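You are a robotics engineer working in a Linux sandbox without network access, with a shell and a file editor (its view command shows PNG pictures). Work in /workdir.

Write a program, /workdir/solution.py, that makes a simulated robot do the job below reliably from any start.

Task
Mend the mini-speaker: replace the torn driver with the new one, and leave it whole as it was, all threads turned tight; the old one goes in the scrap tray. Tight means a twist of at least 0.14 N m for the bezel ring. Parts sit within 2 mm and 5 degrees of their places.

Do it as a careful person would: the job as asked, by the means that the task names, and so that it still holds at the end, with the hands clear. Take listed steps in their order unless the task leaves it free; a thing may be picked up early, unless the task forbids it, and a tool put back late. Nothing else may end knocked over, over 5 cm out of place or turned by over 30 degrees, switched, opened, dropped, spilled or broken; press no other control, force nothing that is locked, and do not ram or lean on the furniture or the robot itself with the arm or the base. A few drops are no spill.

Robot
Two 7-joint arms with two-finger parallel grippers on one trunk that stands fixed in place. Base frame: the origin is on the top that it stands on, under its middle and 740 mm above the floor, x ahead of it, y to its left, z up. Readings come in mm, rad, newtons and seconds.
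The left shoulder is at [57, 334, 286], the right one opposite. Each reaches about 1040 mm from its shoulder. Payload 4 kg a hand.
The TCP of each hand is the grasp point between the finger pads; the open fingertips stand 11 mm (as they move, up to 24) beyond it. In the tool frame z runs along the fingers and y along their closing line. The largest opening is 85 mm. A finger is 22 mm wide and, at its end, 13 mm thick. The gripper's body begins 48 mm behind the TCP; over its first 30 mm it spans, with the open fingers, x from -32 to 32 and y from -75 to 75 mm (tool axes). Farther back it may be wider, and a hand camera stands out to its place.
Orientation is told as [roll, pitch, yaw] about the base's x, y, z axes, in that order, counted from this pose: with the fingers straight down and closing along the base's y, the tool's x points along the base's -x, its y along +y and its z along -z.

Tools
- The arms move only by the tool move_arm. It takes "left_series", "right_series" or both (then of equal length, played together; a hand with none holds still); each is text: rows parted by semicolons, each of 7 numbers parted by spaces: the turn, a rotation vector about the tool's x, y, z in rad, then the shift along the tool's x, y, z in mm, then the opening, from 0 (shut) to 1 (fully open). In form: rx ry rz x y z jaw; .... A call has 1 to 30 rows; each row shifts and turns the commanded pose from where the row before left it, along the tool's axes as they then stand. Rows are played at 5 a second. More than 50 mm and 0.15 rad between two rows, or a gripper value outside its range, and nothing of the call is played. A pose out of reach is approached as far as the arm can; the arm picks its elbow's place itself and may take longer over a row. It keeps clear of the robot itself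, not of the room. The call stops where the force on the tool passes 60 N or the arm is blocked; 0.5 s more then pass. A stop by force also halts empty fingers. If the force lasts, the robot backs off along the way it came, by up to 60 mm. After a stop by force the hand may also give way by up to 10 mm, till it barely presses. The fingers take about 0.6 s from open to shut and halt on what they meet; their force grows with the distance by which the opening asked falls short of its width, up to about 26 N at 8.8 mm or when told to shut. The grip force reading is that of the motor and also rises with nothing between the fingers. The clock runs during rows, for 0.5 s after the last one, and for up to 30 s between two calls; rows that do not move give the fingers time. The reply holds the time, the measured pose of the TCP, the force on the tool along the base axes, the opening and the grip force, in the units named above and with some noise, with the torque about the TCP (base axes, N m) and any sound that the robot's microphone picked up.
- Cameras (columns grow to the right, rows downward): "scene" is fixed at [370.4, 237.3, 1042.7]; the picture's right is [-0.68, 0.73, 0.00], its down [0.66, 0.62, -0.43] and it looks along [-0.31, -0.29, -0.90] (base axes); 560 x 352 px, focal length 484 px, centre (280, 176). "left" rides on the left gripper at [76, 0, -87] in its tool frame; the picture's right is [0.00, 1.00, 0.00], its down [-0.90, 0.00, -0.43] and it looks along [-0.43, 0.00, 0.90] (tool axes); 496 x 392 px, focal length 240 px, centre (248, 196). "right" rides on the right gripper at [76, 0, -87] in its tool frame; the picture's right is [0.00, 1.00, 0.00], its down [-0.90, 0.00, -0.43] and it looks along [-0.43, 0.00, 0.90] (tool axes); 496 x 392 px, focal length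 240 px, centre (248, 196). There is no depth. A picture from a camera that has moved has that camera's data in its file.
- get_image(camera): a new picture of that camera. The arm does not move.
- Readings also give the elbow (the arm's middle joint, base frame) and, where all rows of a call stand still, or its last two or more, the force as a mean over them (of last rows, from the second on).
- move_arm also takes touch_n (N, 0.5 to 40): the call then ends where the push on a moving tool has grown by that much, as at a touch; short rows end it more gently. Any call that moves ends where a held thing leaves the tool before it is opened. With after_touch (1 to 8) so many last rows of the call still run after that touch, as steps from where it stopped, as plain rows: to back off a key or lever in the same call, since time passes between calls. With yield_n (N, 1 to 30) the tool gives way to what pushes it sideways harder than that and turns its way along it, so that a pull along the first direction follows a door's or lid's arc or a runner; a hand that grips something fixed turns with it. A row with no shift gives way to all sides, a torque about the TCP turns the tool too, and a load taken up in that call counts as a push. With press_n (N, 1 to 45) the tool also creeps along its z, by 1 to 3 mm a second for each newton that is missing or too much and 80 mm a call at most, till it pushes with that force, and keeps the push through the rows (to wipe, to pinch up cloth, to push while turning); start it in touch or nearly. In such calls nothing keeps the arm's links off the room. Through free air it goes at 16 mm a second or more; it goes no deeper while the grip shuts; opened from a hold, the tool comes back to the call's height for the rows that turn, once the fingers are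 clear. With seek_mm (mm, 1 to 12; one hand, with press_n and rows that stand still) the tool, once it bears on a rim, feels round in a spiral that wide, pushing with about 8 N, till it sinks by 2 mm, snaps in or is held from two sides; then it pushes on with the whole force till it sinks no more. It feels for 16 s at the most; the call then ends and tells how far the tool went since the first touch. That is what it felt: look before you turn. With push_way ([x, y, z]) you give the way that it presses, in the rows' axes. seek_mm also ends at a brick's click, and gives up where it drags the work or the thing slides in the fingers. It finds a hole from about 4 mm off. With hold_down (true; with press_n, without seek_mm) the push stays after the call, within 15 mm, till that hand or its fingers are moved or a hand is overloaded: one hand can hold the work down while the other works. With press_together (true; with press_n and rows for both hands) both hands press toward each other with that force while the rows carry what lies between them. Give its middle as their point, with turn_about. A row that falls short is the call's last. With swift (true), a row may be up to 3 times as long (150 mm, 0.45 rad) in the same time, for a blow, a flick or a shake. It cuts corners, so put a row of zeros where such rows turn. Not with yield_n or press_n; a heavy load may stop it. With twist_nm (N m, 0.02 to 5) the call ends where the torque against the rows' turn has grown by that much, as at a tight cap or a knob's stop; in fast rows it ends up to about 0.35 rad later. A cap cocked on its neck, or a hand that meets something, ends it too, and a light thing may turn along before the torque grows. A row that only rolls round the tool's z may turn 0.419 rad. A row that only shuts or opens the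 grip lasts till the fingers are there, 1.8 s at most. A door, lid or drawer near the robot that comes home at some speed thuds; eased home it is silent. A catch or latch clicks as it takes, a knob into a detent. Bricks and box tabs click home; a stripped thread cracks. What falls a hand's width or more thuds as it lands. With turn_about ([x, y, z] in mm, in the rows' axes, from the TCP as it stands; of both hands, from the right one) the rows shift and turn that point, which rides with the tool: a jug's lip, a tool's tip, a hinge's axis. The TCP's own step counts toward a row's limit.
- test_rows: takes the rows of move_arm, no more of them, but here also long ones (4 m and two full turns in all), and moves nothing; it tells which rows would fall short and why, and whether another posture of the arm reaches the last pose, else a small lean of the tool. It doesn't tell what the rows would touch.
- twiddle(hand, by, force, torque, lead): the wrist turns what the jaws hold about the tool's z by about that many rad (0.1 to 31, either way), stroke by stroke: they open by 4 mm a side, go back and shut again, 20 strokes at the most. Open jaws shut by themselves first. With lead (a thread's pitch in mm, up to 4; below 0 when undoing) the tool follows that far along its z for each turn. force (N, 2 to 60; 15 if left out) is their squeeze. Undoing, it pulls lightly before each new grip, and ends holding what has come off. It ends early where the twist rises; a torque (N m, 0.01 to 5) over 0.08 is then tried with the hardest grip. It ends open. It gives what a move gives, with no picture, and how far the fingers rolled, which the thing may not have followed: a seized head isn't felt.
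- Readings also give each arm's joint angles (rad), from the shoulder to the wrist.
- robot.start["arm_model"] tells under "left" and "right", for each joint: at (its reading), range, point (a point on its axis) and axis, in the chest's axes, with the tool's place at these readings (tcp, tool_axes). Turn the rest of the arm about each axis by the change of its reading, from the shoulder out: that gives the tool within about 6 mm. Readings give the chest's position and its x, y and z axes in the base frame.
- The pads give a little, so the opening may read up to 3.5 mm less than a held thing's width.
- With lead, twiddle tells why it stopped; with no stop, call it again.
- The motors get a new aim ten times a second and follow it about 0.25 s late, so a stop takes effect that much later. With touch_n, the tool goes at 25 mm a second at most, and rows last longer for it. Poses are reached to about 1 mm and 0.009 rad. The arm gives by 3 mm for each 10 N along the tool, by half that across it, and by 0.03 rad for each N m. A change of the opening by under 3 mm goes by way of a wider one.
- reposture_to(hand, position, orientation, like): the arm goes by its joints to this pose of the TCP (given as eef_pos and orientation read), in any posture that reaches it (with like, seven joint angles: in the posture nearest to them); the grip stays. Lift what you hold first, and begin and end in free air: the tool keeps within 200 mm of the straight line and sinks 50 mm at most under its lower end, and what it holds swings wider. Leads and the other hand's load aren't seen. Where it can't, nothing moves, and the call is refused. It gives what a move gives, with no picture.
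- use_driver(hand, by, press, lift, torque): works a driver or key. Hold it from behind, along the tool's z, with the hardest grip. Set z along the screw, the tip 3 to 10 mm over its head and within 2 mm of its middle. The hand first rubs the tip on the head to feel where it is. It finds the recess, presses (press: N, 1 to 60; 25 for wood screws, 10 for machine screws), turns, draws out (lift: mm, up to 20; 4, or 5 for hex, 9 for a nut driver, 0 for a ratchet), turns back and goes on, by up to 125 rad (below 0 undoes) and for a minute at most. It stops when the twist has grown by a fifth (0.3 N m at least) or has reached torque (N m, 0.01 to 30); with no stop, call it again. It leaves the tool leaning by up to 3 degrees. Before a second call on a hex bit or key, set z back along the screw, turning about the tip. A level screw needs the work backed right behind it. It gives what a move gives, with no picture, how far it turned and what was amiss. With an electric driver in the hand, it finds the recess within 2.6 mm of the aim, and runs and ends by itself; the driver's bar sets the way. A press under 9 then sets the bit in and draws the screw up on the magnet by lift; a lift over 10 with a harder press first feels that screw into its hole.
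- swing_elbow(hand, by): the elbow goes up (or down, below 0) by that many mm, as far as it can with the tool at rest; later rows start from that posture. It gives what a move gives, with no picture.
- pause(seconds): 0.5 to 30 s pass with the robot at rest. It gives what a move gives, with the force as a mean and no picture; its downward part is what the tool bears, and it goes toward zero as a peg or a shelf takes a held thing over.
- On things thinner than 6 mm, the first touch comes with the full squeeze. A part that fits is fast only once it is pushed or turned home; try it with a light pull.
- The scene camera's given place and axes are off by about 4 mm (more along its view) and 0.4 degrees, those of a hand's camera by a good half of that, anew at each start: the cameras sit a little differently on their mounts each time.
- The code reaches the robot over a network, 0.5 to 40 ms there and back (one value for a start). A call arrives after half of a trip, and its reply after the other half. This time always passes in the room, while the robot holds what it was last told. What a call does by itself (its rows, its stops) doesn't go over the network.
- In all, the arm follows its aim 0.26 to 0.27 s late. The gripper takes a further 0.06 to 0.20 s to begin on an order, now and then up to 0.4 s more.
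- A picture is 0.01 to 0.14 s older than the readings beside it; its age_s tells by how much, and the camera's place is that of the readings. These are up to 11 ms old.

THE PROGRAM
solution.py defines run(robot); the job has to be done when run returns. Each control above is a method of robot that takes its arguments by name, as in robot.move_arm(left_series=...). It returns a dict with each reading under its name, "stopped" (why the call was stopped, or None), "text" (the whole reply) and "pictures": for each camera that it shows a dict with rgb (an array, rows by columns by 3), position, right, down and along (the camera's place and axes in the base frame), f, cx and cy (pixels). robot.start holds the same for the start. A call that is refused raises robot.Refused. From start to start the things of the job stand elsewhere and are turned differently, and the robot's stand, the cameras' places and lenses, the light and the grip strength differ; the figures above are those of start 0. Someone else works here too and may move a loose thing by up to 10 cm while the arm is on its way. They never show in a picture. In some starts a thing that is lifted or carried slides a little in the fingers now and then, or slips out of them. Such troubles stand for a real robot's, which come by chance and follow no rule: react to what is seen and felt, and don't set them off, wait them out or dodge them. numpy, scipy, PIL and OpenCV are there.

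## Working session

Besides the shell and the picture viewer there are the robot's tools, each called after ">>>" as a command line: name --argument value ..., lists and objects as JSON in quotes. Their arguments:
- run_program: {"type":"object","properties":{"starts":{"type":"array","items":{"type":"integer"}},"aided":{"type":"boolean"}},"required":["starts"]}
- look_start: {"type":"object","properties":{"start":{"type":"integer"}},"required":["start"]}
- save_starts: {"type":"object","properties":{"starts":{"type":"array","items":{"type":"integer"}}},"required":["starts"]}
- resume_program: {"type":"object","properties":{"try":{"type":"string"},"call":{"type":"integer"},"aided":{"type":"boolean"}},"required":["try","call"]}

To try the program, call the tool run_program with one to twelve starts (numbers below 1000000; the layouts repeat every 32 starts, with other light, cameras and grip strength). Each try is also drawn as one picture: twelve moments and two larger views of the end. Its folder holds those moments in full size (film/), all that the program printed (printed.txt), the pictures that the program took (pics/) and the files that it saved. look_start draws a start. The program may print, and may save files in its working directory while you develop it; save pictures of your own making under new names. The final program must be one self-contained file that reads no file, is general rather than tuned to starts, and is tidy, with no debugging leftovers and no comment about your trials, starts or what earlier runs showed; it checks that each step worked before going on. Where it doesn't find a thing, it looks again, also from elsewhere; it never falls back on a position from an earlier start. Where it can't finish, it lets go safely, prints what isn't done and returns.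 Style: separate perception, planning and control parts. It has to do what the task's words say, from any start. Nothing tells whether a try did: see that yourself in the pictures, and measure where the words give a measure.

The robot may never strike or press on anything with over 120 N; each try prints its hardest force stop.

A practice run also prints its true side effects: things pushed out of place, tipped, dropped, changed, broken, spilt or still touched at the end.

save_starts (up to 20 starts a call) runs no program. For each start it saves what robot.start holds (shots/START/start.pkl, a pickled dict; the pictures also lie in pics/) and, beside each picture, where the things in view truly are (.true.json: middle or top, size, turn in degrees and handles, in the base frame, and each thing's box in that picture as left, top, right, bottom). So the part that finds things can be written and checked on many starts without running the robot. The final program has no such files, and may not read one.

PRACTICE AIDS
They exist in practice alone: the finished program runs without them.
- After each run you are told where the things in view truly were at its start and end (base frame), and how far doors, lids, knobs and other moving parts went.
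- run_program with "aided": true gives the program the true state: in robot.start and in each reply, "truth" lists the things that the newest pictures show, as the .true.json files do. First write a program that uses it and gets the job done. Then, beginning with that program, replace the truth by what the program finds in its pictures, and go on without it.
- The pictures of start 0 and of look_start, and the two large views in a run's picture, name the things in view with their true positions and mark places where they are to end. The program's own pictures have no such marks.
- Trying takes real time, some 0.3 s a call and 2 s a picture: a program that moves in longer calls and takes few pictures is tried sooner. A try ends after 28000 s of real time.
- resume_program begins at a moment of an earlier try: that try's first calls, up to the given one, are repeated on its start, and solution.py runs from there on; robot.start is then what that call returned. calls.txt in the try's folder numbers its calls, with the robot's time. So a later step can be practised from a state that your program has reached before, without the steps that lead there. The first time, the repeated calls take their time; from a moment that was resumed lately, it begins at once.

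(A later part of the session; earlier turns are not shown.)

>>> run_program --starts '[147,148,149,150,151,152,153,154,155,156,157,158]'

```text
start 147: the program ran to its end; ended at 483 s after 409 calls; force stops 0; side effects: none; picture: runs/053_start147/film.png
truly, at the start (base frame, mm): mini-speaker body middle [13.0, -126.0, 27.0], turned -77.0 degrees; new driver middle [248.0, -244.0, 14.0], turned 72.0 degrees; mesh cap middle [13.0, -126.0, 68.0], turned -77.0 degrees; bezel ring middle [13.0, -126.0, 61.0], turned -77.0 degrees; torn driver middle [13.0, -126.0, 53.0], turned -77.0 degrees; can scrap top [120.0, 110.0, 4.0], turned -90.0 degrees; lid middle [550.0, -480.0, 153.0], turned -70.0 degrees; leaflet middle [373.0, 39.0, 133.0], turned -73.0 degrees; penetrating oil can middle [550.0, -480.0, 81.0], turned -70.0 degrees
truly, at the end (base frame, mm): mini-speaker body middle [14.0, -137.0, 27.0], turned -77.0 degrees; new driver middle [13.0, -137.0, 53.0], turned 79.0 degrees; mesh cap middle [13.0, -137.0, 68.0], turned -78.0 degrees; bezel ring middle [14.0, -137.0, 61.0], turned 73.0 degrees; torn driver middle [121.0, 107.0, 18.0], turned -78.0 degrees; can scrap top [120.0, 110.0, 4.0], turned -90.0 degrees; scrap tray middle [120.0, 110.0, 14.0], turned -90.0 degrees; lid middle [550.0, -480.0, 153.0], turned -70.0 degrees; leaflet middle [373.0, 39.0, 133.0], turned -73.0 degrees; penetrating oil can middle [550.0, -480.0, 81.0], turned -70.0 degrees

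start 148: the program ran to its end; ended at 634 s after 555 calls; force stops 0; side effects: none; picture: runs/053_start148/film.png
truly, at the start (base frame, mm): mini-speaker body middle [6.0, 189.0, 27.0], turned -78.0 degrees; new driver middle [222.0, -86.0, 14.0], turned 116.0 degrees; mesh cap middle [6.0, 189.0, 68.0], turned -78.0 degrees; bezel ring middle [6.0, 189.0, 61.0], turned -78.0 degrees; torn driver middle [6.0, 189.0, 53.0], turned -78.0 degrees; can scrap top [182.0, 121.0, 4.0], turned -38.0 degrees; glue bottle middle [550.0, 520.0, 88.0], turned -90.0 degrees; leaflet middle [453.0, 133.0, 133.0], turned -80.0 degrees; electric cross screwdriver middle [249.0, 652.0, 159.0], turned -90.0 degrees; cross screwdriver middle [250.0, 569.0, 101.0], turned -90.0 degrees; scrap tray middle [182.0, 121.0, 14.0], turned -38.0 degrees; lid middle [550.0, -280.0, 153.0], turned -70.0 degrees; leaflet middle [429.0, 950.0, 133.0], turned -90.0 degrees; penetrating oil can middle [550.0, -280.0, 81.0], turned -70.0 degrees
truly, at the end (base frame, mm): mini-speaker body middle [3.0, 198.0, 27.0], turned -80.0 degrees; new driver middle [3.0, 198.0, 53.0], turned 103.0 degrees; mesh cap middle [3.0, 198.0, 68.0], turned -79.0 degrees; bezel ring middle [3.0, 198.0, 61.0], turned -17.0 degrees; torn driver middle [183.0, 123.0, 18.0], turned -66.0 degrees; scrap tray middle [182.0, 121.0, 14.0], turned -38.0 degrees; leaflet middle [453.0, 133.0, 133.0], turned -80.0 degrees; cross screwdriver middle [250.0, 569.0, 101.0], turned -90.0 degrees; glue bottle middle [550.0, 520.0, 88.0], turned -90.0 degrees

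start 149: the program ran to its end; ended at 538 s after 453 calls; force stops 0; side effects: none; picture: runs/053_start149/film.png
truly, at the start (base frame, mm): mini-speaker body middle [205.0, -164.0, 27.0], turned -49.0 degrees; new driver middle [21.0, -218.0, 14.0], turned 81.0 degrees; mesh cap middle [205.0, -164.0, 68.0], turned -49.0 degrees; bezel ring middle [205.0, -164.0, 61.0], turned -49.0 degrees; torn driver middle [205.0, -164.0, 53.0], turned -49.0 degrees; can scrap top [120.0, 110.0, 4.0], turned -90.0 degrees; lid middle [550.0, -480.0, 153.0], turned -70.0 degrees; penetrating oil can middle [550.0, -480.0, 81.0], turned -70.0 degrees; leaflet middle [428.0, -89.0, 133.0], turned -107.0 degrees
truly, at the end (base frame, mm): mini-speaker body middle [212.0, -186.0, 27.0], turned -44.0 degrees; new driver middle [212.0, -185.0, 53.0], turned 93.0 degrees; mesh cap middle [212.0, -185.0, 68.0], turned -41.0 degrees; bezel ring middle [212.0, -186.0, 61.0], turned -32.0 degrees; torn driver middle [123.0, 103.0, 18.0], turned -48.0 degrees; can scrap top [120.0, 110.0, 4.0], turned -90.0 degrees; leaflet middle [428.0, -89.0, 133.0], turned -107.0 degrees; lid middle [550.0, -480.0, 153.0], turned -70.0 degrees; scrap tray middle [120.0, 110.0, 14.0], turned -90.0 degrees; penetrating oil can middle [550.0, -480.0, 81.0], turned -70.0 degrees

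start 150: the program ran to its end; ended at 570 s after 488 calls; force stops 0; side effects: none; picture: runs/053_start150/film.png
truly, at the start (base frame, mm): mini-speaker body middle [100.0, 11.0, 27.0], turned 13.0 degrees; new driver middle [82.0, 175.0, 14.0], turned 26.0 degrees; mesh cap middle [100.0, 11.0, 68.0], turned 13.0 degrees; bezel ring middle [100.0, 11.0, 61.0], turned 13.0 degrees; torn driver middle [100.0, 11.0, 53.0], turned 13.0 degrees; can scrap top [30.0, -160.0, 4.0], turned 90.0 degrees
truly, at the end (base frame, mm): mini-speaker body middle [129.0, 17.0, 27.0], turned 10.0 degrees; new driver middle [129.0, 17.0, 53.0], turned 31.0 degrees; mesh cap middle [128.0, 18.0, 68.0], turned 29.0 degrees; bezel ring middle [129.0, 17.0, 61.0], turned 41.0 degrees; torn driver middle [34.0, -151.0, 18.0], turned 8.0 degrees; can scrap top [30.0, -160.0, 4.0], turned 90.0 degrees; scrap tray middle [30.0, -160.0, 14.0], turned 90.0 degrees; leaflet middle [-257.0, 59.0, 133.0], turned 106.0 degrees

start 151: the program ran to its end; ended at 540 s after 473 calls; force stops 0; side effects: none; picture: runs/053_start151/film.png
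truly, at the start (base frame, mm): mini-speaker body middle [113.0, -10.0, 27.0], turned -87.0 degrees; mesh cap middle [113.0, -10.0, 68.0], turned -87.0 degrees; bezel ring middle [113.0, -10.0, 61.0], turned -87.0 degrees; can scrap top [162.0, 137.0, 4.0], turned 116.0 degrees; lid middle [550.0, -280.0, 153.0], turned -70.0 degrees; leaflet middle [413.0, 214.0, 133.0], turned -83.0 degrees; penetrating oil can middle [550.0, -280.0, 81.0], turned -70.0 degrees; scrap tray middle [162.0, 137.0, 14.0], turned 116.0 degrees; glue bottle middle [550.0, 520.0, 88.0], turned -90.0 degrees
truly, at the end (base frame, mm): mini-speaker body middle [134.0, -15.0, 27.0], turned -91.0 degrees; new driver middle [134.0, -15.0, 53.0], turned -178.0 degrees; mesh cap middle [134.0, -16.0, 68.0], turned -70.0 degrees; bezel ring middle [134.0, -15.0, 61.0], turned -3.0 degrees; torn driver middle [164.0, 135.0, 18.0], turned -74.0 degrees; can scrap top [162.0, 137.0, 4.0], turned 116.0 degrees; scrap tray middle [162.0, 137.0, 14.0], turned 116.0 degrees; lid middle [550.0, -280.0, 153.0], turned -70.0 degrees; leaflet middle [413.0, 214.0, 133.0], turned -83.0 degrees; penetrating oil can middle [550.0, -280.0, 81.0], turned -70.0 degrees

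start 152: the program ran to its end; ended at 610 s after 538 calls; force stops 0; side effects: none; picture: runs/053_start152/film.png
truly, at the start (base frame, mm): mini-speaker body middle [33.0, 123.0, 27.0], turned 89.0 degrees; new driver middle [114.0, 133.0, 14.0], turned 84.0 degrees; mesh cap middle [33.0, 123.0, 68.0], turned 89.0 degrees; bezel ring middle [33.0, 123.0, 61.0], turned 89.0 degrees; torn driver middle [33.0, 123.0, 53.0], turned 89.0 degrees; can scrap top [30.0, -160.0, 4.0], turned 90.0 degrees
truly, at the end (base frame, mm): mini-speaker body middle [27.0, 132.0, 27.0], turned 86.0 degrees; new driver middle [27.0, 132.0, 53.0], turned 74.0 degrees; mesh cap middle [26.0, 133.0, 68.0], turned 156.0 degrees; bezel ring middle [27.0, 132.0, 61.0], turned 165.0 degrees; torn driver middle [28.0, -150.0, 18.0], turned 82.0 degrees; can scrap top [30.0, -160.0, 4.0], turned 90.0 degrees; leaflet middle [-254.0, 102.0, 133.0], turned 75.0 degrees; scrap tray middle [30.0, -160.0, 14.0], turned 90.0 degrees
Setback in the step 'fit the new driver': the fingers did not close on the new driver.

start 153: the program ran to its end; ended at 504 s after 423 calls; force stops 0; side effects: none; picture: runs/053_start153/film.png
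truly, at the start (base frame, mm): mini-speaker body middle [86.0, 85.0, 27.0], turned 57.0 degrees; new driver middle [11.0, 210.0, 14.0], turned -167.0 degrees; mesh cap middle [86.0, 85.0, 68.0], turned 57.0 degrees; bezel ring middle [86.0, 85.0, 61.0], turned 57.0 degrees; torn driver middle [86.0, 85.0, 53.0], turned 57.0 degrees; can scrap top [30.0, -160.0, 4.0], turned 90.0 degrees
truly, at the end (base frame, mm): mini-speaker body middle [87.0, 92.0, 27.0], turned 56.0 degrees; new driver middle [87.0, 92.0, 53.0], turned -169.0 degrees; mesh cap middle [87.0, 93.0, 68.0], turned 29.0 degrees; bezel ring middle [87.0, 92.0, 61.0], turned 149.0 degrees; torn driver middle [35.0, -144.0, 18.0], turned -1.0 degrees; can scrap top [30.0, -160.0, 4.0], turned 90.0 degrees; leaflet middle [-211.0, 48.0, 133.0], turned 99.0 degrees; scrap tray middle [30.0, -160.0, 14.0], turned 90.0 degrees

start 154: the program ran to its end; ended at 548 s after 483 calls; force stops 0; side effects: none; picture: runs/053_start154/film.png
truly, at the start (base frame, mm): mini-speaker body middle [35.0, -138.0, 27.0], turned -45.0 degrees; new driver middle [108.0, -46.0, 14.0], turned -49.0 degrees; mesh cap middle [35.0, -138.0, 68.0], turned -45.0 degrees; bezel ring middle [35.0, -138.0, 61.0], turned -45.0 degrees; torn driver middle [35.0, -138.0, 53.0], turned -45.0 degrees; can scrap top [70.0, 160.0, 4.0], turned -90.0 degrees; lid middle [500.0, -430.0, 153.0], turned -70.0 degrees; leaflet middle [359.0, -95.0, 133.0], turned -93.0 degrees; penetrating oil can middle [500.0, -430.0, 81.0], turned -70.0 degrees
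truly, at the end (base frame, mm): mini-speaker body middle [35.0, -147.0, 27.0], turned -46.0 degrees; new driver middle [34.0, -147.0, 53.0], turned -51.0 degrees; mesh cap middle [34.0, -147.0, 68.0], turned -32.0 degrees; bezel ring middle [35.0, -147.0, 61.0], turned 8.0 degrees; torn driver middle [75.0, 151.0, 18.0], turned -94.0 degrees; can scrap top [70.0, 160.0, 4.0], turned -90.0 degrees; lid middle [500.0, -430.0, 153.0], turned -70.0 degrees; leaflet middle [359.0, -95.0, 133.0], turned -93.0 degrees; scrap tray middle [70.0, 160.0, 14.0], turned -90.0 degrees; penetrating oil can middle [500.0, -430.0, 81.0], turned -70.0 degrees

start 155: the program ran to its end; ended at 493 s after 411 calls; force stops 0; side effects: none; picture: runs/053_start155/film.png
truly, at the start (base frame, mm): new driver middle [155.0, -85.0, 14.0], turned 83.0 degrees; mesh cap middle [72.0, -96.0, 68.0], turned -129.0 degrees; bezel ring middle [72.0, -96.0, 61.0], turned -129.0 degrees; can scrap top [120.0, 110.0, 4.0], turned -90.0 degrees; leaflet middle [350.0, -96.0, 133.0], turned -86.0 degrees; lid middle [550.0, -480.0, 153.0], turned -70.0 degrees; penetrating oil can middle [550.0, -480.0, 81.0], turned -70.0 degrees
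truly, at the end (base frame, mm): mini-speaker body middle [73.0, -102.0, 27.0], turned -131.0 degrees; new driver middle [73.0, -103.0, 53.0], turned -1.0 degrees; mesh cap middle [73.0, -103.0, 68.0], turned -151.0 degrees; bezel ring middle [73.0, -102.0, 61.0], turned -70.0 degrees; torn driver middle [121.0, 100.0, 18.0], turned -68.0 degrees; can scrap top [120.0, 110.0, 4.0], turned -90.0 degrees; scrap tray middle [120.0, 110.0, 14.0], turned -90.0 degrees; leaflet middle [350.0, -96.0, 133.0], turned -86.0 degrees; lid middle [550.0, -480.0, 153.0], turned -70.0 degrees; penetrating oil can middle [550.0, -480.0, 81.0], turned -70.0 degrees

start 156: the program ran to its end; ended at 519 s after 441 calls; force stops 0; side effects: none; picture: runs/053_start156/film.png
truly, at the start (base frame, mm): mini-speaker body middle [127.0, -28.0, 27.0], turned -131.0 degrees; new driver middle [30.0, -98.0, 14.0], turned 147.0 degrees; mesh cap middle [127.0, -28.0, 68.0], turned -131.0 degrees; bezel ring middle [127.0, -28.0, 61.0], turned -131.0 degrees; torn driver middle [127.0, -28.0, 53.0], turned -131.0 degrees; can scrap top [70.0, 160.0, 4.0], turned -90.0 degrees; lid middle [500.0, -430.0, 153.0], turned -70.0 degrees; leaflet middle [387.0, 56.0, 133.0], turned -106.0 degrees; penetrating oil can middle [500.0, -430.0, 81.0], turned -70.0 degrees; glue bottle middle [500.0, 370.0, 88.0], turned -90.0 degrees; cross screwdriver middle [200.0, 419.0, 101.0], turned -90.0 degrees; electric cross screwdriver middle [199.0, 503.0, 159.0], turned -90.0 degrees
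truly, at the end (base frame, mm): mini-speaker body middle [151.0, -35.0, 27.0], turned -133.0 degrees; new driver middle [151.0, -35.0, 53.0], turned 94.0 degrees; mesh cap middle [150.0, -36.0, 68.0], turned -13.0 degrees; bezel ring middle [151.0, -35.0, 61.0], turned -48.0 degrees; torn driver middle [68.0, 150.0, 18.0], turned -150.0 degrees; can scrap top [70.0, 160.0, 4.0], turned -90.0 degrees; leaflet middle [387.0, 56.0, 133.0], turned -106.0 degrees; scrap tray middle [70.0, 160.0, 14.0], turned -90.0 degrees; lid middle [500.0, -430.0, 153.0], turned -70.0 degrees; penetrating oil can middle [500.0, -430.0, 81.0], turned -70.0 degrees
truly, parts that move: way bar (green end pushed in: it drives in; red: o slides from -5 (shut) to 5 (open) mm: 5 at the start, 5 to 5 on the way, 5 at the end; electric cross screwdriver shaft turns from 0 (shut) to 360 (open) degrees: -0 at the start, -0 to -0 on the way, -0 at the end

start 157: the program ran to its end; ended at 525 s after 447 calls; force stops 0; side effects: none; picture: runs/053_start157/film.png
truly, at the start (base frame, mm): mini-speaker body middle [91.0, -92.0, 27.0], turned -37.0 degrees; new driver middle [43.0, -234.0, 14.0], turned -118.0 degrees; mesh cap middle [91.0, -92.0, 68.0], turned -37.0 degrees; bezel ring middle [91.0, -92.0, 61.0], turned -37.0 degrees; can scrap top [70.0, 160.0, 4.0], turned -90.0 degrees; leaflet middle [346.0, -131.0, 133.0], turned -107.0 degrees; lid middle [500.0, -430.0, 153.0], turned -70.0 degrees; penetrating oil can middle [500.0, -430.0, 81.0], turned -70.0 degrees
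truly, at the end (base frame, mm): mini-speaker body middle [91.0, -102.0, 27.0], turned -38.0 degrees; new driver middle [91.0, -102.0, 53.0], turned -11.0 degrees; mesh cap middle [91.0, -103.0, 68.0], turned 3.0 degrees; bezel ring middle [91.0, -102.0, 61.0], turned 44.0 degrees; torn driver middle [72.0, 142.0, 18.0], turned 37.0 degrees; can scrap top [70.0, 160.0, 4.0], turned -90.0 degrees; leaflet middle [346.0, -131.0, 133.0], turned -107.0 degrees; lid middle [500.0, -430.0, 153.0], turned -70.0 degrees; scrap tray middle [70.0, 160.0, 14.0], turned -90.0 degrees; penetrating oil can middle [500.0, -430.0, 81.0], turned -70.0 degrees

start 158: the program ran to its end; ended at 516 s after 450 calls; force stops 0; side effects: none; picture: runs/053_start158/film.png
truly, at the start (base frame, mm): mini-speaker body middle [120.0, -150.0, 27.0], turned -152.0 degrees; new driver middle [115.0, 9.0, 14.0], turned 109.0 degrees; mesh cap middle [120.0, -150.0, 68.0], turned -152.0 degrees; bezel ring middle [120.0, -150.0, 61.0], turned -152.0 degrees; torn driver middle [120.0, -150.0, 53.0], turned -152.0 degrees; can scrap top [120.0, 160.0, 4.0], turned -90.0 degrees; lid middle [550.0, -430.0, 153.0], turned -70.0 degrees; penetrating oil can middle [550.0, -430.0, 81.0], turned -70.0 degrees; leaflet middle [413.0, 24.0, 133.0], turned -82.0 degrees
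truly, at the end (base frame, mm): mini-speaker body middle [122.0, -160.0, 27.0], turned -155.0 degrees; new driver middle [122.0, -159.0, 53.0], turned 106.0 degrees; mesh cap middle [121.0, -160.0, 68.0], turned -134.0 degrees; bezel ring middle [122.0, -160.0, 61.0], turned -114.0 degrees; torn driver middle [118.0, 150.0, 18.0], turned 147.0 degrees; can scrap top [120.0, 160.0, 4.0], turned -90.0 degrees; lid middle [550.0, -430.0, 153.0], turned -70.0 degrees; leaflet middle [413.0, 24.0, 133.0], turned -82.0 degrees; scrap tray middle [120.0, 160.0, 14.0], turned -90.0 degrees; penetrating oil can middle [550.0, -430.0, 81.0], turned -70.0 degrees
```

```bash
cd /workdir && grep -H . runs/05[123]_start*/printed.txt; echo; for d in runs/05[123]_start*; do cmp -s $d/solution.py solution.py || echo "differs $d"; done; echo "runs: $(ls -d runs/05[123]_start* | wc -l)"; grep -n -i "^import\|^from\|open(\|truth\|debug\|trial\|earlier\|start [0-9]\|run [0-9]\|TODO\|imwrite\|\.save(" solution.py; sed -n 1,420p solution.py
```

```text
runs/051_start126/printed.txt:Setback in the step 'fit the new driver': the fingers did not close on the new driver.
runs/051_start127/printed.txt:Setback in the step 'fit the mesh cap': the mesh cap slipped from the fingers.
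runs/052_start139/printed.txt:Setback in the step 'scrap the torn driver': the torn driver slipped from the fingers.
runs/052_start142/printed.txt:Setback in the step 'scrap the torn driver': the torn driver slipped from the fingers.
runs/052_start142/printed.txt:Setback in the step 'screw the bezel ring tight': the fingertips slid off the ring.
runs/053_start152/printed.txt:Setback in the step 'fit the new driver': the fingers did not close on the new driver.

runs: 36
12:import itertools
13:import math
14:from contextlib import suppress
15:from functools import partial
16:from typing import NamedTuple
18:import cv2
19:import numpy as np
20:from scipy import ndimage
21:from scipy.spatial.transform import Rotation
"""Mend the mini-speaker: swap its torn driver for the new one.

The ring is unscrewed, ring and mesh cap are laid aside, the torn driver goes
into the scrap tray, the new one takes its place, and cap and ring go back on.
To turn the ring, the fingertips press on its top face: the press lets the
table hold the body, so that no hand comes near the speaker's buttons.

Units are mm, rad, N and N m, in the robot's base frame, where the table top is
z = 0. A pose is the vector [x, y, z, roll, pitch, yaw] of the TCP. Its yaw is
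not wrapped, so it also tells how far the wrist is wound up.
"""
import itertools
import math
from contextlib import suppress
from functools import partial
from typing import NamedTuple

import cv2
import numpy as np
from scipy import ndimage
from scipy.spatial.transform import Rotation


class Trouble(Exception):
    """The job cannot go on."""


class Setback(Trouble):
    """A step failed in a way that another try can mend."""


# =============================================================================
# What is known beforehand: the parts and the robot
# =============================================================================

class Part(NamedTuple):
    name: str
    radius: float
    height: float
    seat: float     # height of its foot on the speaker
    tips: float     # height over its foot down to which the fingertips reach in a grip
    lead_in: float  # how far over its seat its foot can first meet the speaker


RING = Part("bezel ring", 29.5, 30.0, 49.0, 8.0, 24.0)
CAP = Part("mesh cap", 24.0, 10.0, 63.0, 2.5, 4.0)
NEW_DRIVER = Part("new driver", 23.5, 27.0, 39.0, 12.5, 15.0)
TORN_DRIVER = Part("torn driver", 23.5, 27.0, 39.0, 4.0, 15.0)
SPEAKER = Part("speaker", 29.5, 76.0, 0.0, 55.0, 0.0)

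SHOULDER_HEIGHT = 46.0   # of the speaker's body; the tight ring rests on it
NECK_HEIGHT = 54.0
THREAD_PITCH = 1.5
THREAD_LENGTH = 12.6     # rad from where the thread takes to where it is tight
SPEAKER_WEIGHT = 2.4
TRAY = "scrap tray"
TRAY_WALL = 7.0
TRAY_SIZE = (130.0, 100.0)
TRAY_HEIGHT = 28.0
TRAY_FLOOR = 4.0

FULL_OPENING = 85.0
FINGER_WIDTH = 22.0
WRIST_LENGTH = 310.0
FINGERS_DOWN = np.diag([-1.0, 1.0, -1.0])


def tip_length(opening):
    """How far the fingertips stand beyond the TCP at this opening."""
    return float(np.interp(opening, [0, 47, 59, 75, 85], [23.8, 21.3, 19.2, 14.8, 10.7]))


def pose_at(xy, z, yaw, roll=0.0, pitch=0.0):
    return np.array([xy[0], xy[1], z, roll, pitch, yaw], float)


def tool_axes(poses):
    """The tool's axes as matrix columns, for one pose or an array of poses."""
    return Rotation.from_euler("xyz", np.asarray(poses)[..., 3:]).as_matrix() @ FINGERS_DOWN


def raised(pose, by):
    return pose + np.array([0, 0, by, 0, 0, 0], float)


def at_height(pose, z):
    return raised(pose, z - pose[2])


def wrapped(angle):
    return (angle + math.pi) % (2 * math.pi) - math.pi


def distance(a, b):
    """Distance between two places, seen from above."""
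    return math.hypot(a[0] - b[0], a[1] - b[1])


class Cylinder(NamedTuple):
    """An upright cylinder that stands on the table."""
    centre: np.ndarray
    radius: float
    top: float

    def gap(self, points):
        across = np.hypot(points[..., 0] - self.centre[0], points[..., 1] - self.centre[1])
        return corner_gap(across - self.radius, points[..., 2] - self.top)

    def top_rim(self):
        return np.array([[self.centre[0] + self.radius * math.cos(angle),
                          self.centre[1] + self.radius * math.sin(angle), self.top]
                         for angle in np.arange(20) * math.pi / 10])


class Block(NamedTuple):
    """A box that stands on the table, turned about the vertical."""
    centre: np.ndarray
    size: tuple
    turn: float
    top: float

    def inset(self, points):
        """How far the points lie inside the outline, seen from above."""
        dx, dy = points[..., 0] - self.centre[0], points[..., 1] - self.centre[1]
        cos, sin = math.cos(self.turn), math.sin(self.turn)
        return -corner_gap(np.abs(cos * dx + sin * dy) - self.size[0] / 2,
                           np.abs(cos * dy - sin * dx) - self.size[1] / 2)

    def gap(self, points):
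        return corner_gap(-self.inset(points), points[..., 2] - self.top)


class Tray(Block):
    """An open box: only its walls are in the way."""

    def gap(self, points):
        beside = np.abs(self.inset(points) - TRAY_WALL / 2) - TRAY_WALL / 2
        return corner_gap(beside, points[..., 2] - self.top)


class Rod(NamedTuple):
    foot: np.ndarray
    head: np.ndarray
    radius: float

    def gap(self, points):
        axis = self.head - self.foot
        along = np.clip((points - self.foot) @ axis / (axis @ axis), 0, 1)
        return np.linalg.norm(points - self.foot - along[..., None] * axis, axis=-1) - self.radius


def corner_gap(a, b):
    """Signed distance to a square corner, from the distances to its two faces."""
    return np.hypot(np.maximum(a, 0), np.maximum(b, 0)) + np.minimum(np.maximum(a, b), 0)


# The robot's camera mast and the feet of its arms stand among the parts.
ROBOT_BODY = (
    Cylinder(np.zeros(2), 50.0, 50.0),
    Block(np.array([-21.0, 0.0]), (188.0, 54.0), 0.0, 112.0),
    Rod(np.array([0.0, 0.0, 110.0]), np.array([-180.0, 0.0, 810.0]), 23.0),
    Cylinder(np.array([57.0, 334.0]), 62.0, 380.0),
    Cylinder(np.array([57.0, -334.0]), 62.0, 380.0),
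)


def hand_boxes(opening):
    """Boxes (x, y and z ranges in the tool frame) that enclose fingers, hand and cameras."""
    tip, half = tip_length(opening), opening / 2
    fingers = [((-11.5, 11.5), (half, half + 13), (tip - 38, tip)),
               ((-19.5, 19.5), (half - 2, half + 24), (tip - 52, tip - 38)),
               ((-19.5, 19.5), (0, half + 33), (-78, tip - 52))]
    mirrored = [(x, (-y[1], -y[0]), z) for x, y, z in fingers]
    return fingers + mirrored + [((-32, 32), (-40, 40), (-100, -48)),
                                 ((32, 98), (-17, 17), (-114, -70)),
                                 ((-64, 40), (-34, 34), (-145, -98)),
                                 ((-42, 80), (-47, 47), (-185, -135)),
                                 ((-42, 42), (-42, 42), (-350, -185))]


class Load(NamedTuple):
    """A part in the fingers, with the middle of its foot and its upward axis in the tool frame."""
    part: Part
    foot: np.ndarray
    axis: np.ndarray
    width: float

    def rims(self, heights):
        """Points around the part at these heights over its foot, in the tool frame."""
        across = np.cross([0.0, 1.0, 0.0], self.axis)
        across /= np.linalg.norm(across)
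        angles = np.linspace(0, 2 * math.pi, 16, endpoint=False)[:, None]
        rim = np.cos(angles) * across + np.sin(angles) * np.cross(self.axis, across)
        return np.vstack([self.foot + h * self.axis + self.part.radius * rim for h in heights])


# =============================================================================
# Perception
# =============================================================================

TABLE_COLOUR = np.array([0.845, 1.0, 0.865], np.float32)
FULL_CONTRAST = {"light": 0.16, "green": 0.04, "teal": 0.10}
GOOD_FIT = 0.72
FAIR_FIT = 0.6
SEAT_TOLERANCE = 1.8
CLOSE_VIEW = 310.0
WORK_AREA = (np.array([150.0, 0.0]), (220.0, 350.0))   # middle and half sides


def colour_cues(rgb):
    """Brightness, and how much greener and bluer than grey each pixel is."""
    red, green, blue = np.moveaxis(rgb, -1, 0)
    return {"light": (red + green + blue) / 3, "green": green - (red + blue) / 2,
            "teal": blue - red}


def balanced(rgb):
    """The picture scaled so that the table, its greenest large surface, has its known colour."""
    rgb = np.asarray(rgb, np.float32)
    small = cv2.blur(rgb, (5, 5))[::4, ::4]
    cues = colour_cues(small)
    green = cues["green"] / (cues["light"] + 1)
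    plain = (cues["light"] > 25) & (np.abs(cues["teal"]) < 0.3 * cues["light"]) & (green < 0.35)
    if plain.sum() < 50:
        return rgb / 128
    table = plain & (green > np.percentile(green[plain], 90) - 0.04)
    return rgb * TABLE_COLOUR / np.median(small[table], axis=0)


def colour_classes(rgb):
    """For each colour of the job, a picture of where it shows."""
    rgb = cv2.GaussianBlur(rgb, (0, 0), 0.8)
    cues = colour_cues(rgb)
    light = cues["light"]
    green, teal = cues["green"] / (light + 0.04), cues["teal"] / (light + 0.04)
    red, rest = rgb[..., 0], rgb[..., 1:].max(axis=-1)
    yellow = rgb[..., 1] - rgb[..., 2]
    return {"table": (green > 0.085) & (green < 0.3) & (np.abs(teal) < 0.16) & (light > 0.2),
            "dark": (light < 0.62) & (green < 0.11) & (np.abs(teal) < 0.2),
            "grey": (light < 0.85) & (green < 0.09) & (np.abs(teal) < 0.2),
            "metal": (light > 0.4) & (green < 0.1) & (np.abs(teal) < 0.15),
            "teal": teal > 0.2,
            "brown": (teal < -0.2) & (green < 0.1) & (red < 1.75 * rest + 0.05),
            "red": (red > 1.25 * rest + 0.04) & (yellow < 0.3 * (red - rest))}


class Camera(NamedTuple):
    position: np.ndarray
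    axes: np.ndarray    # rows: right, down, along
    focal: float
    centre: np.ndarray

    def project(self, points):
        local = (points - self.position) @ self.axes.T
        return self.centre + self.focal * local[..., :2] / np.maximum(local[..., 2:], 1.0)

    def remounted(self, error):
        """The camera shifted (3 values) and turned (3 values) along its own axes."""
        turn = Rotation.from_rotvec(error[3:]).as_matrix()
        return self._replace(position=self.position + error[:3] @ self.axes,
                             axes=turn.T @ self.axes)

    def in_frame(self, origin, axes):
        """The same camera, told in another frame."""
        return self._replace(position=(self.position - origin) @ axes, axes=self.axes @ axes)


def camera_of(picture):
    return Camera(np.array(picture["position"], float),
                  np.array([picture[key] for key in ("right", "down", "along")], float),
                  picture["f"], np.array([picture["cx"], picture["cy"]]) - 0.5)


class View:
    """A picture with its camera, its colour cues and what the hand hides in it."""

    def __init__(self, rgb, camera):
        rgb = balanced(rgb)
        self.camera = camera
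        self.cues = colour_cues(cv2.GaussianBlur(rgb, (0, 0), 0.6))
        self.classes = colour_classes(rgb)
        self.clear = np.ones(rgb.shape[:2], np.uint8)

    def hide(self, pixels):
        """Marks all that lies between these pixels as hidden."""
        outline = cv2.convexHull(np.clip(pixels, -4000, 4000).round().astype(np.int32))
        cv2.fillConvexPoly(self.clear, outline, 0)
        cv2.polylines(self.clear, [outline], True, 0, 5)

    def lookup(self, layer, pixels):
        """The layer's values at the nearest pixels; zero outside the picture."""
        columns, rows = np.moveaxis(np.rint(pixels).astype(int), -1, 0)
        inside = (rows >= 3) & (columns >= 3) & (rows < layer.shape[0] - 3) \
            & (columns < layer.shape[1] - 3)
        return layer[rows * inside, columns * inside] * inside

    def sample(self, cue, pixels):
        return ndimage.map_coordinates(self.cues[cue], [pixels[..., 1], pixels[..., 0]],
                                       order=1, mode="nearest")

    def sees(self, points, solids=()):
        """Which points are in the picture, with neither the hand nor a solid before them."""
        seen = self.lookup(self.clear, self.camera.project(points)) > 0
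        if solids:
            shares = np.linspace(0.0, 1.0, 28)[1:].reshape(-1, *[1] * points.ndim) ** 1.5
            rays = points + shares * (self.camera.position - points)
            for solid in solids:
                seen &= solid.gap(rays).min(axis=0) > 1.0
        return seen


class Rim(NamedTuple):
    """A circular edge of a part. Going outward in the picture, its cue rises or falls."""
    radius: float
    height: float
    cue: str
    rise: int
    side: int = 0        # it shows all round (0), only facing the camera (1) or only behind (-1)
    sharp: bool = True   # exact enough to measure by


class Band(NamedTuple):
    """A circle on a part's surface that has one colour."""
    radius: float
    height: float
    colour: str
    side: int = 0


class Shape(NamedTuple):
    """How a round thing looks. Its blinds are cylinders (radius, foot, top) that hide marks."""
    rims: tuple
    bands: tuple
    blinds: tuple = ()


DRIVER_RIMS = (Rim(18.65, 27.0, "light", 1), Rim(23.5, 24.0, "green", 1, -1, sharp=False))
CAP_RIMS = (Rim(23.7, 10.0, "light", 1, -1), Rim(23.7, 0.0, "light", 1, 1))
CAP_BANDS = (Band(3.0, 10.0, "grey"), Band(12.0, 10.0, "grey"), Band(21.5, 10.0, "grey"))
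SHAPES = {
    RING: Shape((Rim(19.7, 30.0, "green", -1), Rim(29.4, 29.3, "green", 1)),
                (Band(22.5, 30.0, "metal"), Band(26.5, 30.0, "metal"))),
    CAP: Shape(CAP_RIMS + (Rim(23.7, 10.0, "green", 1, -1, sharp=False),), CAP_BANDS),
    NEW_DRIVER: Shape(DRIVER_RIMS + (Rim(4.2, 22.0, "light", -1, sharp=False),),
                      (Band(10.0, 25.0, "dark"), Band(15.0, 26.0, "dark"))),
    TORN_DRIVER: Shape(DRIVER_RIMS[:1] + (Rim(15.8, 26.0, "light", -1, sharp=False),),
                       (Band(3.0, 25.0, "brown"), Band(21.5, 25.0, "brown"))),
    SPEAKER: Shape((Rim(19.7, 76.0, "light", 1), Rim(29.4, 75.3, "green", 1),
                    Rim(29.5, 45.5, "teal", 1, 1, sharp=False)),
                   (Band(8.0, 74.0, "dark"), Band(14.0, 74.0, "dark"), Band(24.5, 76.0, "metal"),
                    Band(29.5, 30.0, "teal", 1))),
}
# The speaker without its ring, whatever else is on it.
OPEN_BODY = Shape((Rim(29.5, 46.0, "teal", -1), Rim(25.0, 46.0, "teal", 1, 1)),
                  (Band(27.3, 46.0, "teal"),),
                  ((25.0, 46.0, 54.0), (24.0, 54.0, 73.0)))
# On the speaker, the cap may have no table behind it, and it shows through the ring.
SEATED_SHAPES = {
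    **SHAPES,
    CAP: Shape(CAP_RIMS, tuple(band._replace(colour="dark") for band in CAP_BANDS)),
    RING: Shape((Rim(19.7, 30.0, "light", 1), Rim(29.4, 29.3, "green", 1)),
                (Band(8.0, 25.0, "dark"), Band(24.5, 30.0, "metal"))),
}


def mark_points(mark, shape, feet, eye, count):
    """Points of a rim or band for each foot place, and which of them the shape itself shows."""
    angles = np.linspace(0, 2 * math.pi, count, endpoint=False)
    outward = np.stack([np.cos(angles), np.sin(angles), np.zeros(count)], axis=1)
    offsets = mark.radius * outward + [0, 0, mark.height]
    points = feet[..., None, :] + offsets
    sight = eye - points
    slope = sight[..., :2] / np.maximum(sight[..., 2:], 1.0)
    facing = (slope * outward[:, :2]).sum(axis=-1)
    shown = {0: np.ones_like(facing, bool), 1: facing > 0.08, -1: facing < 0.0}[mark.side]
    for radius, foot, top in shape.blinds:
        if mark.radius > radius + 0.5:
            nearest = -mark.radius * facing / ((slope ** 2).sum(axis=-1) + 1e-9)
            climb = np.clip(nearest, foot - mark.height, top - mark.height)
            passing = np.linalg.norm(offsets[:, :2] + climb[..., None] * slope, axis=-1)
            shown &= passing > radius + 1.2
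    return points, outward, shown


def shares_of(values, shown):
    """Mean of the values that are shown, and a weight that falls where few are."""
    count = shown.sum(axis=-1)
    return (values * shown).sum(axis=-1) / np.maximum(count, 1), \
        np.minimum(count / shown.shape[-1] / 0.3, 1.0)


def weighted_mean(shares):
    values, weights = np.array(shares).swapaxes(0, 1)
    return (values * weights).sum(axis=0) / np.maximum(weights.sum(axis=0), 0.6 * len(shares))


def band_shares(view, shape, feet, solids=()):
    shares = []
    for band in shape.bands:
        points, _, shown = mark_points(band, shape, feet, view.camera.position, 14)
        right = view.lookup(view.classes[band.colour], view.camera.project(points))
        shares.append(shares_of(right, shown & view.sees(points, solids)))
    return shares


def rim_shares(view, shape, feet, reach):
    """How well the contrast across each rim fits, judged from reach inside and outside it."""
    shares = []
    for rim in shape.rims:
        points, outward, shown = mark_points(rim, shape, feet, view.camera.position, 24)
        inner, outer = (view.camera.project(points + way * reach * outward) for way in (-1, 1))
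        light = view.sample("light", inner) + view.sample("light", outer) + 0.1
        contrast = rim.rise * (view.sample(rim.cue, outer) - view.sample(rim.cue, inner)) / light
        shares.append(shares_of(np.clip(contrast / FULL_CONTRAST[rim.cue], -1, 1),
                                shown & view.sees(points)))
    return shares


class Trace(NamedTuple):
    """Where the points of a rim were found in a picture."""
```

```bash
cd /workdir && sed -n '420,1590p' solution.py | grep -n '#\|"""' | cut -c1-140
```

```text
1:    """Where the points of a rim were found in a picture."""
2:    offsets: np.ndarray   # the points, from the part's foot
5:    looked_for: float     # share of the rim that was in sight
6:    found: float          # share of the rim that was found
14:    """Looks across a rim, reach pixels to either side, for the edge that it makes."""
41:    """The values near start (give or take spread) for which the misses, in pixels, are least."""
56:    quality: float   # 1 where every mark of the shape is seen in its place
68:    """Fits a shape that is known to be within a few pixels of this foot place."""
85:    """Sightings of a shape at or near any of these foot places, the best first."""
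99:    """Which of these places has the rusty torn driver, however it lies; None if none has."""
113:    """The red tray, as the rectangle that covers most red and least else; None if not seen."""
136:    """One hand's camera, and the error of its mount."""
147:        """The picture as a view of the room, in which the hand and its load are marked."""
157:        """Finds the mount's error from (view, foot) pairs of one thing that stood on the table.
159:        Tells whether the views then agree on the thing's place."""
176:    """Where the table was seen bare, and where something unknown stands on it."""
179:    SLOPE = 2.2       # unknown things are taken to rise this steeply, as the leaflet does
210:        """A wide thing ahead may be a board that leans back, even over table that is seen bare."""
232:        """How far around these places the table is bare."""
238:    """What is known about the things on the table; each new picture corrects it."""
241:        self.stack = [TORN_DRIVER, CAP, RING]              # on the speaker, from below
242:        self.places = {SPEAKER: None, NEW_DRIVER: None}    # feet of the loose things, if known
243:        self.misfits = {}          # parts that missed their seats, with how far they are off
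244:        self.refused = None        # the part that has last failed to go into its seat
245:        self.ring_fast = True      # whether the ring is on its thread
256:        """Notes that a part stands loose with its foot here, or with None that it is lost."""
262:        """If a part twice fails to go into its seat, the one beneath counts as a misfit."""
273:        """The thing on the table that a part is found by: the speaker, or the part itself."""
288:        """How a thing may look, the likeliest first."""
307:        """Places on the table or in the tray, within span of a centre."""
313:        """The part's foot, if it is seen standing free near one of these places."""
323:        """The best sighting of a part near its seat, with its foot told from that seat."""
332:        """Whether a part is lost whose seat on the speaker was free."""
337:        """Notes how a part sits on the speaker. Unless it is seen there closely, it is lost."""
352:        """Corrects a part's place from a view, and tells whether it shows there."""
368:        """Corrects the places from a view, and returns the things that it shows."""
386:# =============================================================================
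387:# Planning
388:# =============================================================================
390:MARGIN = 10.0         # room that is wanted between hand and surroundings
391:LEAST_MARGIN = 2.0    # room without which a pose is not used
392:CLEAR_HEIGHT = 86.0   # above any loose thing, wherever it may have been moved
394:LEANS = (0.0, 0.17, -0.17, 0.34, -0.34, 0.51, -0.51)   # of the hand, in the grip on a loose part
395:TURNING_OPENING = 43.0   # the fingertips stand on the ring's top face, even as a press spreads them
407:    """Points on the outside of the hand and of its load, in the tool frame."""
420:# The arm keeps clear of the robot itself as if the fingers were always wide open.
426:    """Poses from start (left out) to end in equal steps of at most this shift and turn."""
434:    """Which poses one arm reaches with ease."""
450:        """How far the wrist is from being too near to the shoulder, or too far from it."""
455:        """How far the last joint is wound up from the end of its range, roughly."""
459:        """The yaws at this place that leave the last joint inside its range."""
465:        """Roughly the joint angles of the usual posture, with the elbow up, at an upright pose."""
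470:        """The same pose, with the yaw counted as the last joint is wound."""
476:    """Chooses poses and ways for one hand among the things on the table."""
483:        """For each pose, how far the points stay from all that is not to be touched."""
493:        """The same, for hands that go straight up from these poses by rise."""
498:        """The shortest of a family of ways (up, across, down) that keeps its distance."""
503:            """The room that an end of the way lacks is forgiven close to that end."""
541:        """The upright poses with room at this height over a place, or else close beside it."""
551:        """The cheapest of the poses, where lack of room counts as cost."""
558:        """A cost for poses from above which the camera would see the target badly."""
567:        """How to grip a part, best upright and at about this yaw.
569:        Fingers that lean take the part nearer to their lower corners."""
586:        """For each yaw, the pose that has the load's foot here and the load upright.
588:        With a lean, the load's top leans away from the arm's shoulder by that much."""
601:        """How to set the load on the speaker, best at about this yaw."""
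610:        """How to lay the load on a bare spot of the table near a place."""
631:        """How to lay the load in the tray: in its middle and upright, as far as the arm allows."""
650:        """The widest range of yaws through which the fingertips can turn the ring here."""
662:        """A place close by where the ring turns through a wider range, if one is wanted."""
676:# =============================================================================
677:# Control
678:# =============================================================================
680:STIFFNESS = np.array([7.0, 7.0, 2.5])   # N for each mm that the tool is sent into what it touches
681:MOST_SLIDE = 9.5   # a part that slides farther than this falls from the fingers
685:    """Makes the robot's calls and keeps their newest readings."""
698:    """Moves one arm and its fingers."""
704:        self.jaw = FULL_OPENING   # the opening that is asked for
720:        """The force with which the tool bears on what is under it."""
729:        """Whether the shoulder has flipped over, or a joint is wound up near to its limit."""
735:        """Whether the elbow is swung outward although the arm is stretched enough to raise it."""
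746:        """Plays steps (turn and shift in the tool's axes); tells why they were stopped, if so."""
753:                # Whether a part has really left the fingers is told by their opening.
765:        """What the tool bears, as the mean of several readings."""
773:        """Goes straight to the goal; tells why it was stopped, if so."""
782:        """Goes to the goal through free air and makes sure that it got there."""
792:        """Goes by the joints to an upright pose in free air, into the usual posture."""
802:        """A short move to the goal's height. Errors as small as the arm's own scatter are
803:        corrected only in part, since correcting them fully would add to that scatter."""
811:        """Corrects the pose until it is right; tells whether it touched something."""
820:        """Sinks along the vertical through a pose until it touches; tells whether it did."""
830:        """Rises along the vertical through a pose, in steps that keep close to it."""
836:        """Bears straight down with about this force, by pushing against the arm's own give, and
837:        keeps the tool at this roll and pitch. Tells whether the tool stayed up."""
847:        """Feels round for the seat of a load that stands on its rim."""
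853:        """Takes the fingertips off what they press on."""
863:        """Turns about the vertical as a ring on its thread does.
865:        Returns how far it got, and whether it ended at the twist."""
876:    """Looks, picks and places with one hand, while the other waits out of the way."""
878:    HOVER = 50.0             # how far over a part the hand stops to look at it
879:    LOOKOUT_HEIGHT = 250.0   # the hand goes higher only to overlook the table or to wait
889:    # ----- choosing the hand
906:        """How much reach the arm has to spare for all these things.
908:        Over the speaker the hand must be upright; elsewhere it may lean to reach farther in."""
917:        """Changes hands if only the other reaches these things; tells whether one does."""
924:    # ----- moving and looking
927:        """Goes to a pose by a free way, and keeps the arm in a good posture."""
954:        """Takes a picture, corrects the world by it and returns the things that it shows."""
961:        """Poses that overlook the table, the nearer side first, and last one over the speaker."""
976:        """Looks for things from one lookout after the other, until their places are known."""
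993:        """Looks at a part from several sides and heights to learn how the camera is mounted."""
1011:        """Goes to the pose over a thing that plan gives for a wished yaw, until the thing is seen
1012:        to be there. Where it is not seen, the next look is from another side."""
1026:    # ----- picking
1032:        """Grips a part, on the speaker or where it stands, and lifts it clear."""
1043:        # The torn driver may be taken however it lies.
1061:        """Lifts the load from a pose. If the speaker comes along, sets it down and tells so."""
1070:    # ----- placing
1073:        """Opens the fingers around the load; returns where its foot then is."""
1080:        """Draws the open fingers up from a part, and looks at it."""
1086:        """Lowers the load until it stands, about at this pose, and lets go of it."""
1115:        """Lowers the load into its seat on the speaker. Until it sits, it counts as a misfit."""
1146:        """Whether the load, which touches something, is in the seat that it has at this pose.
1148:        It touches early if it is on a rim, but also if it has slid down in the fingers."""
1157:        """Moves the speaker a little, if the hand has no room there to give its ring this turn."""
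```

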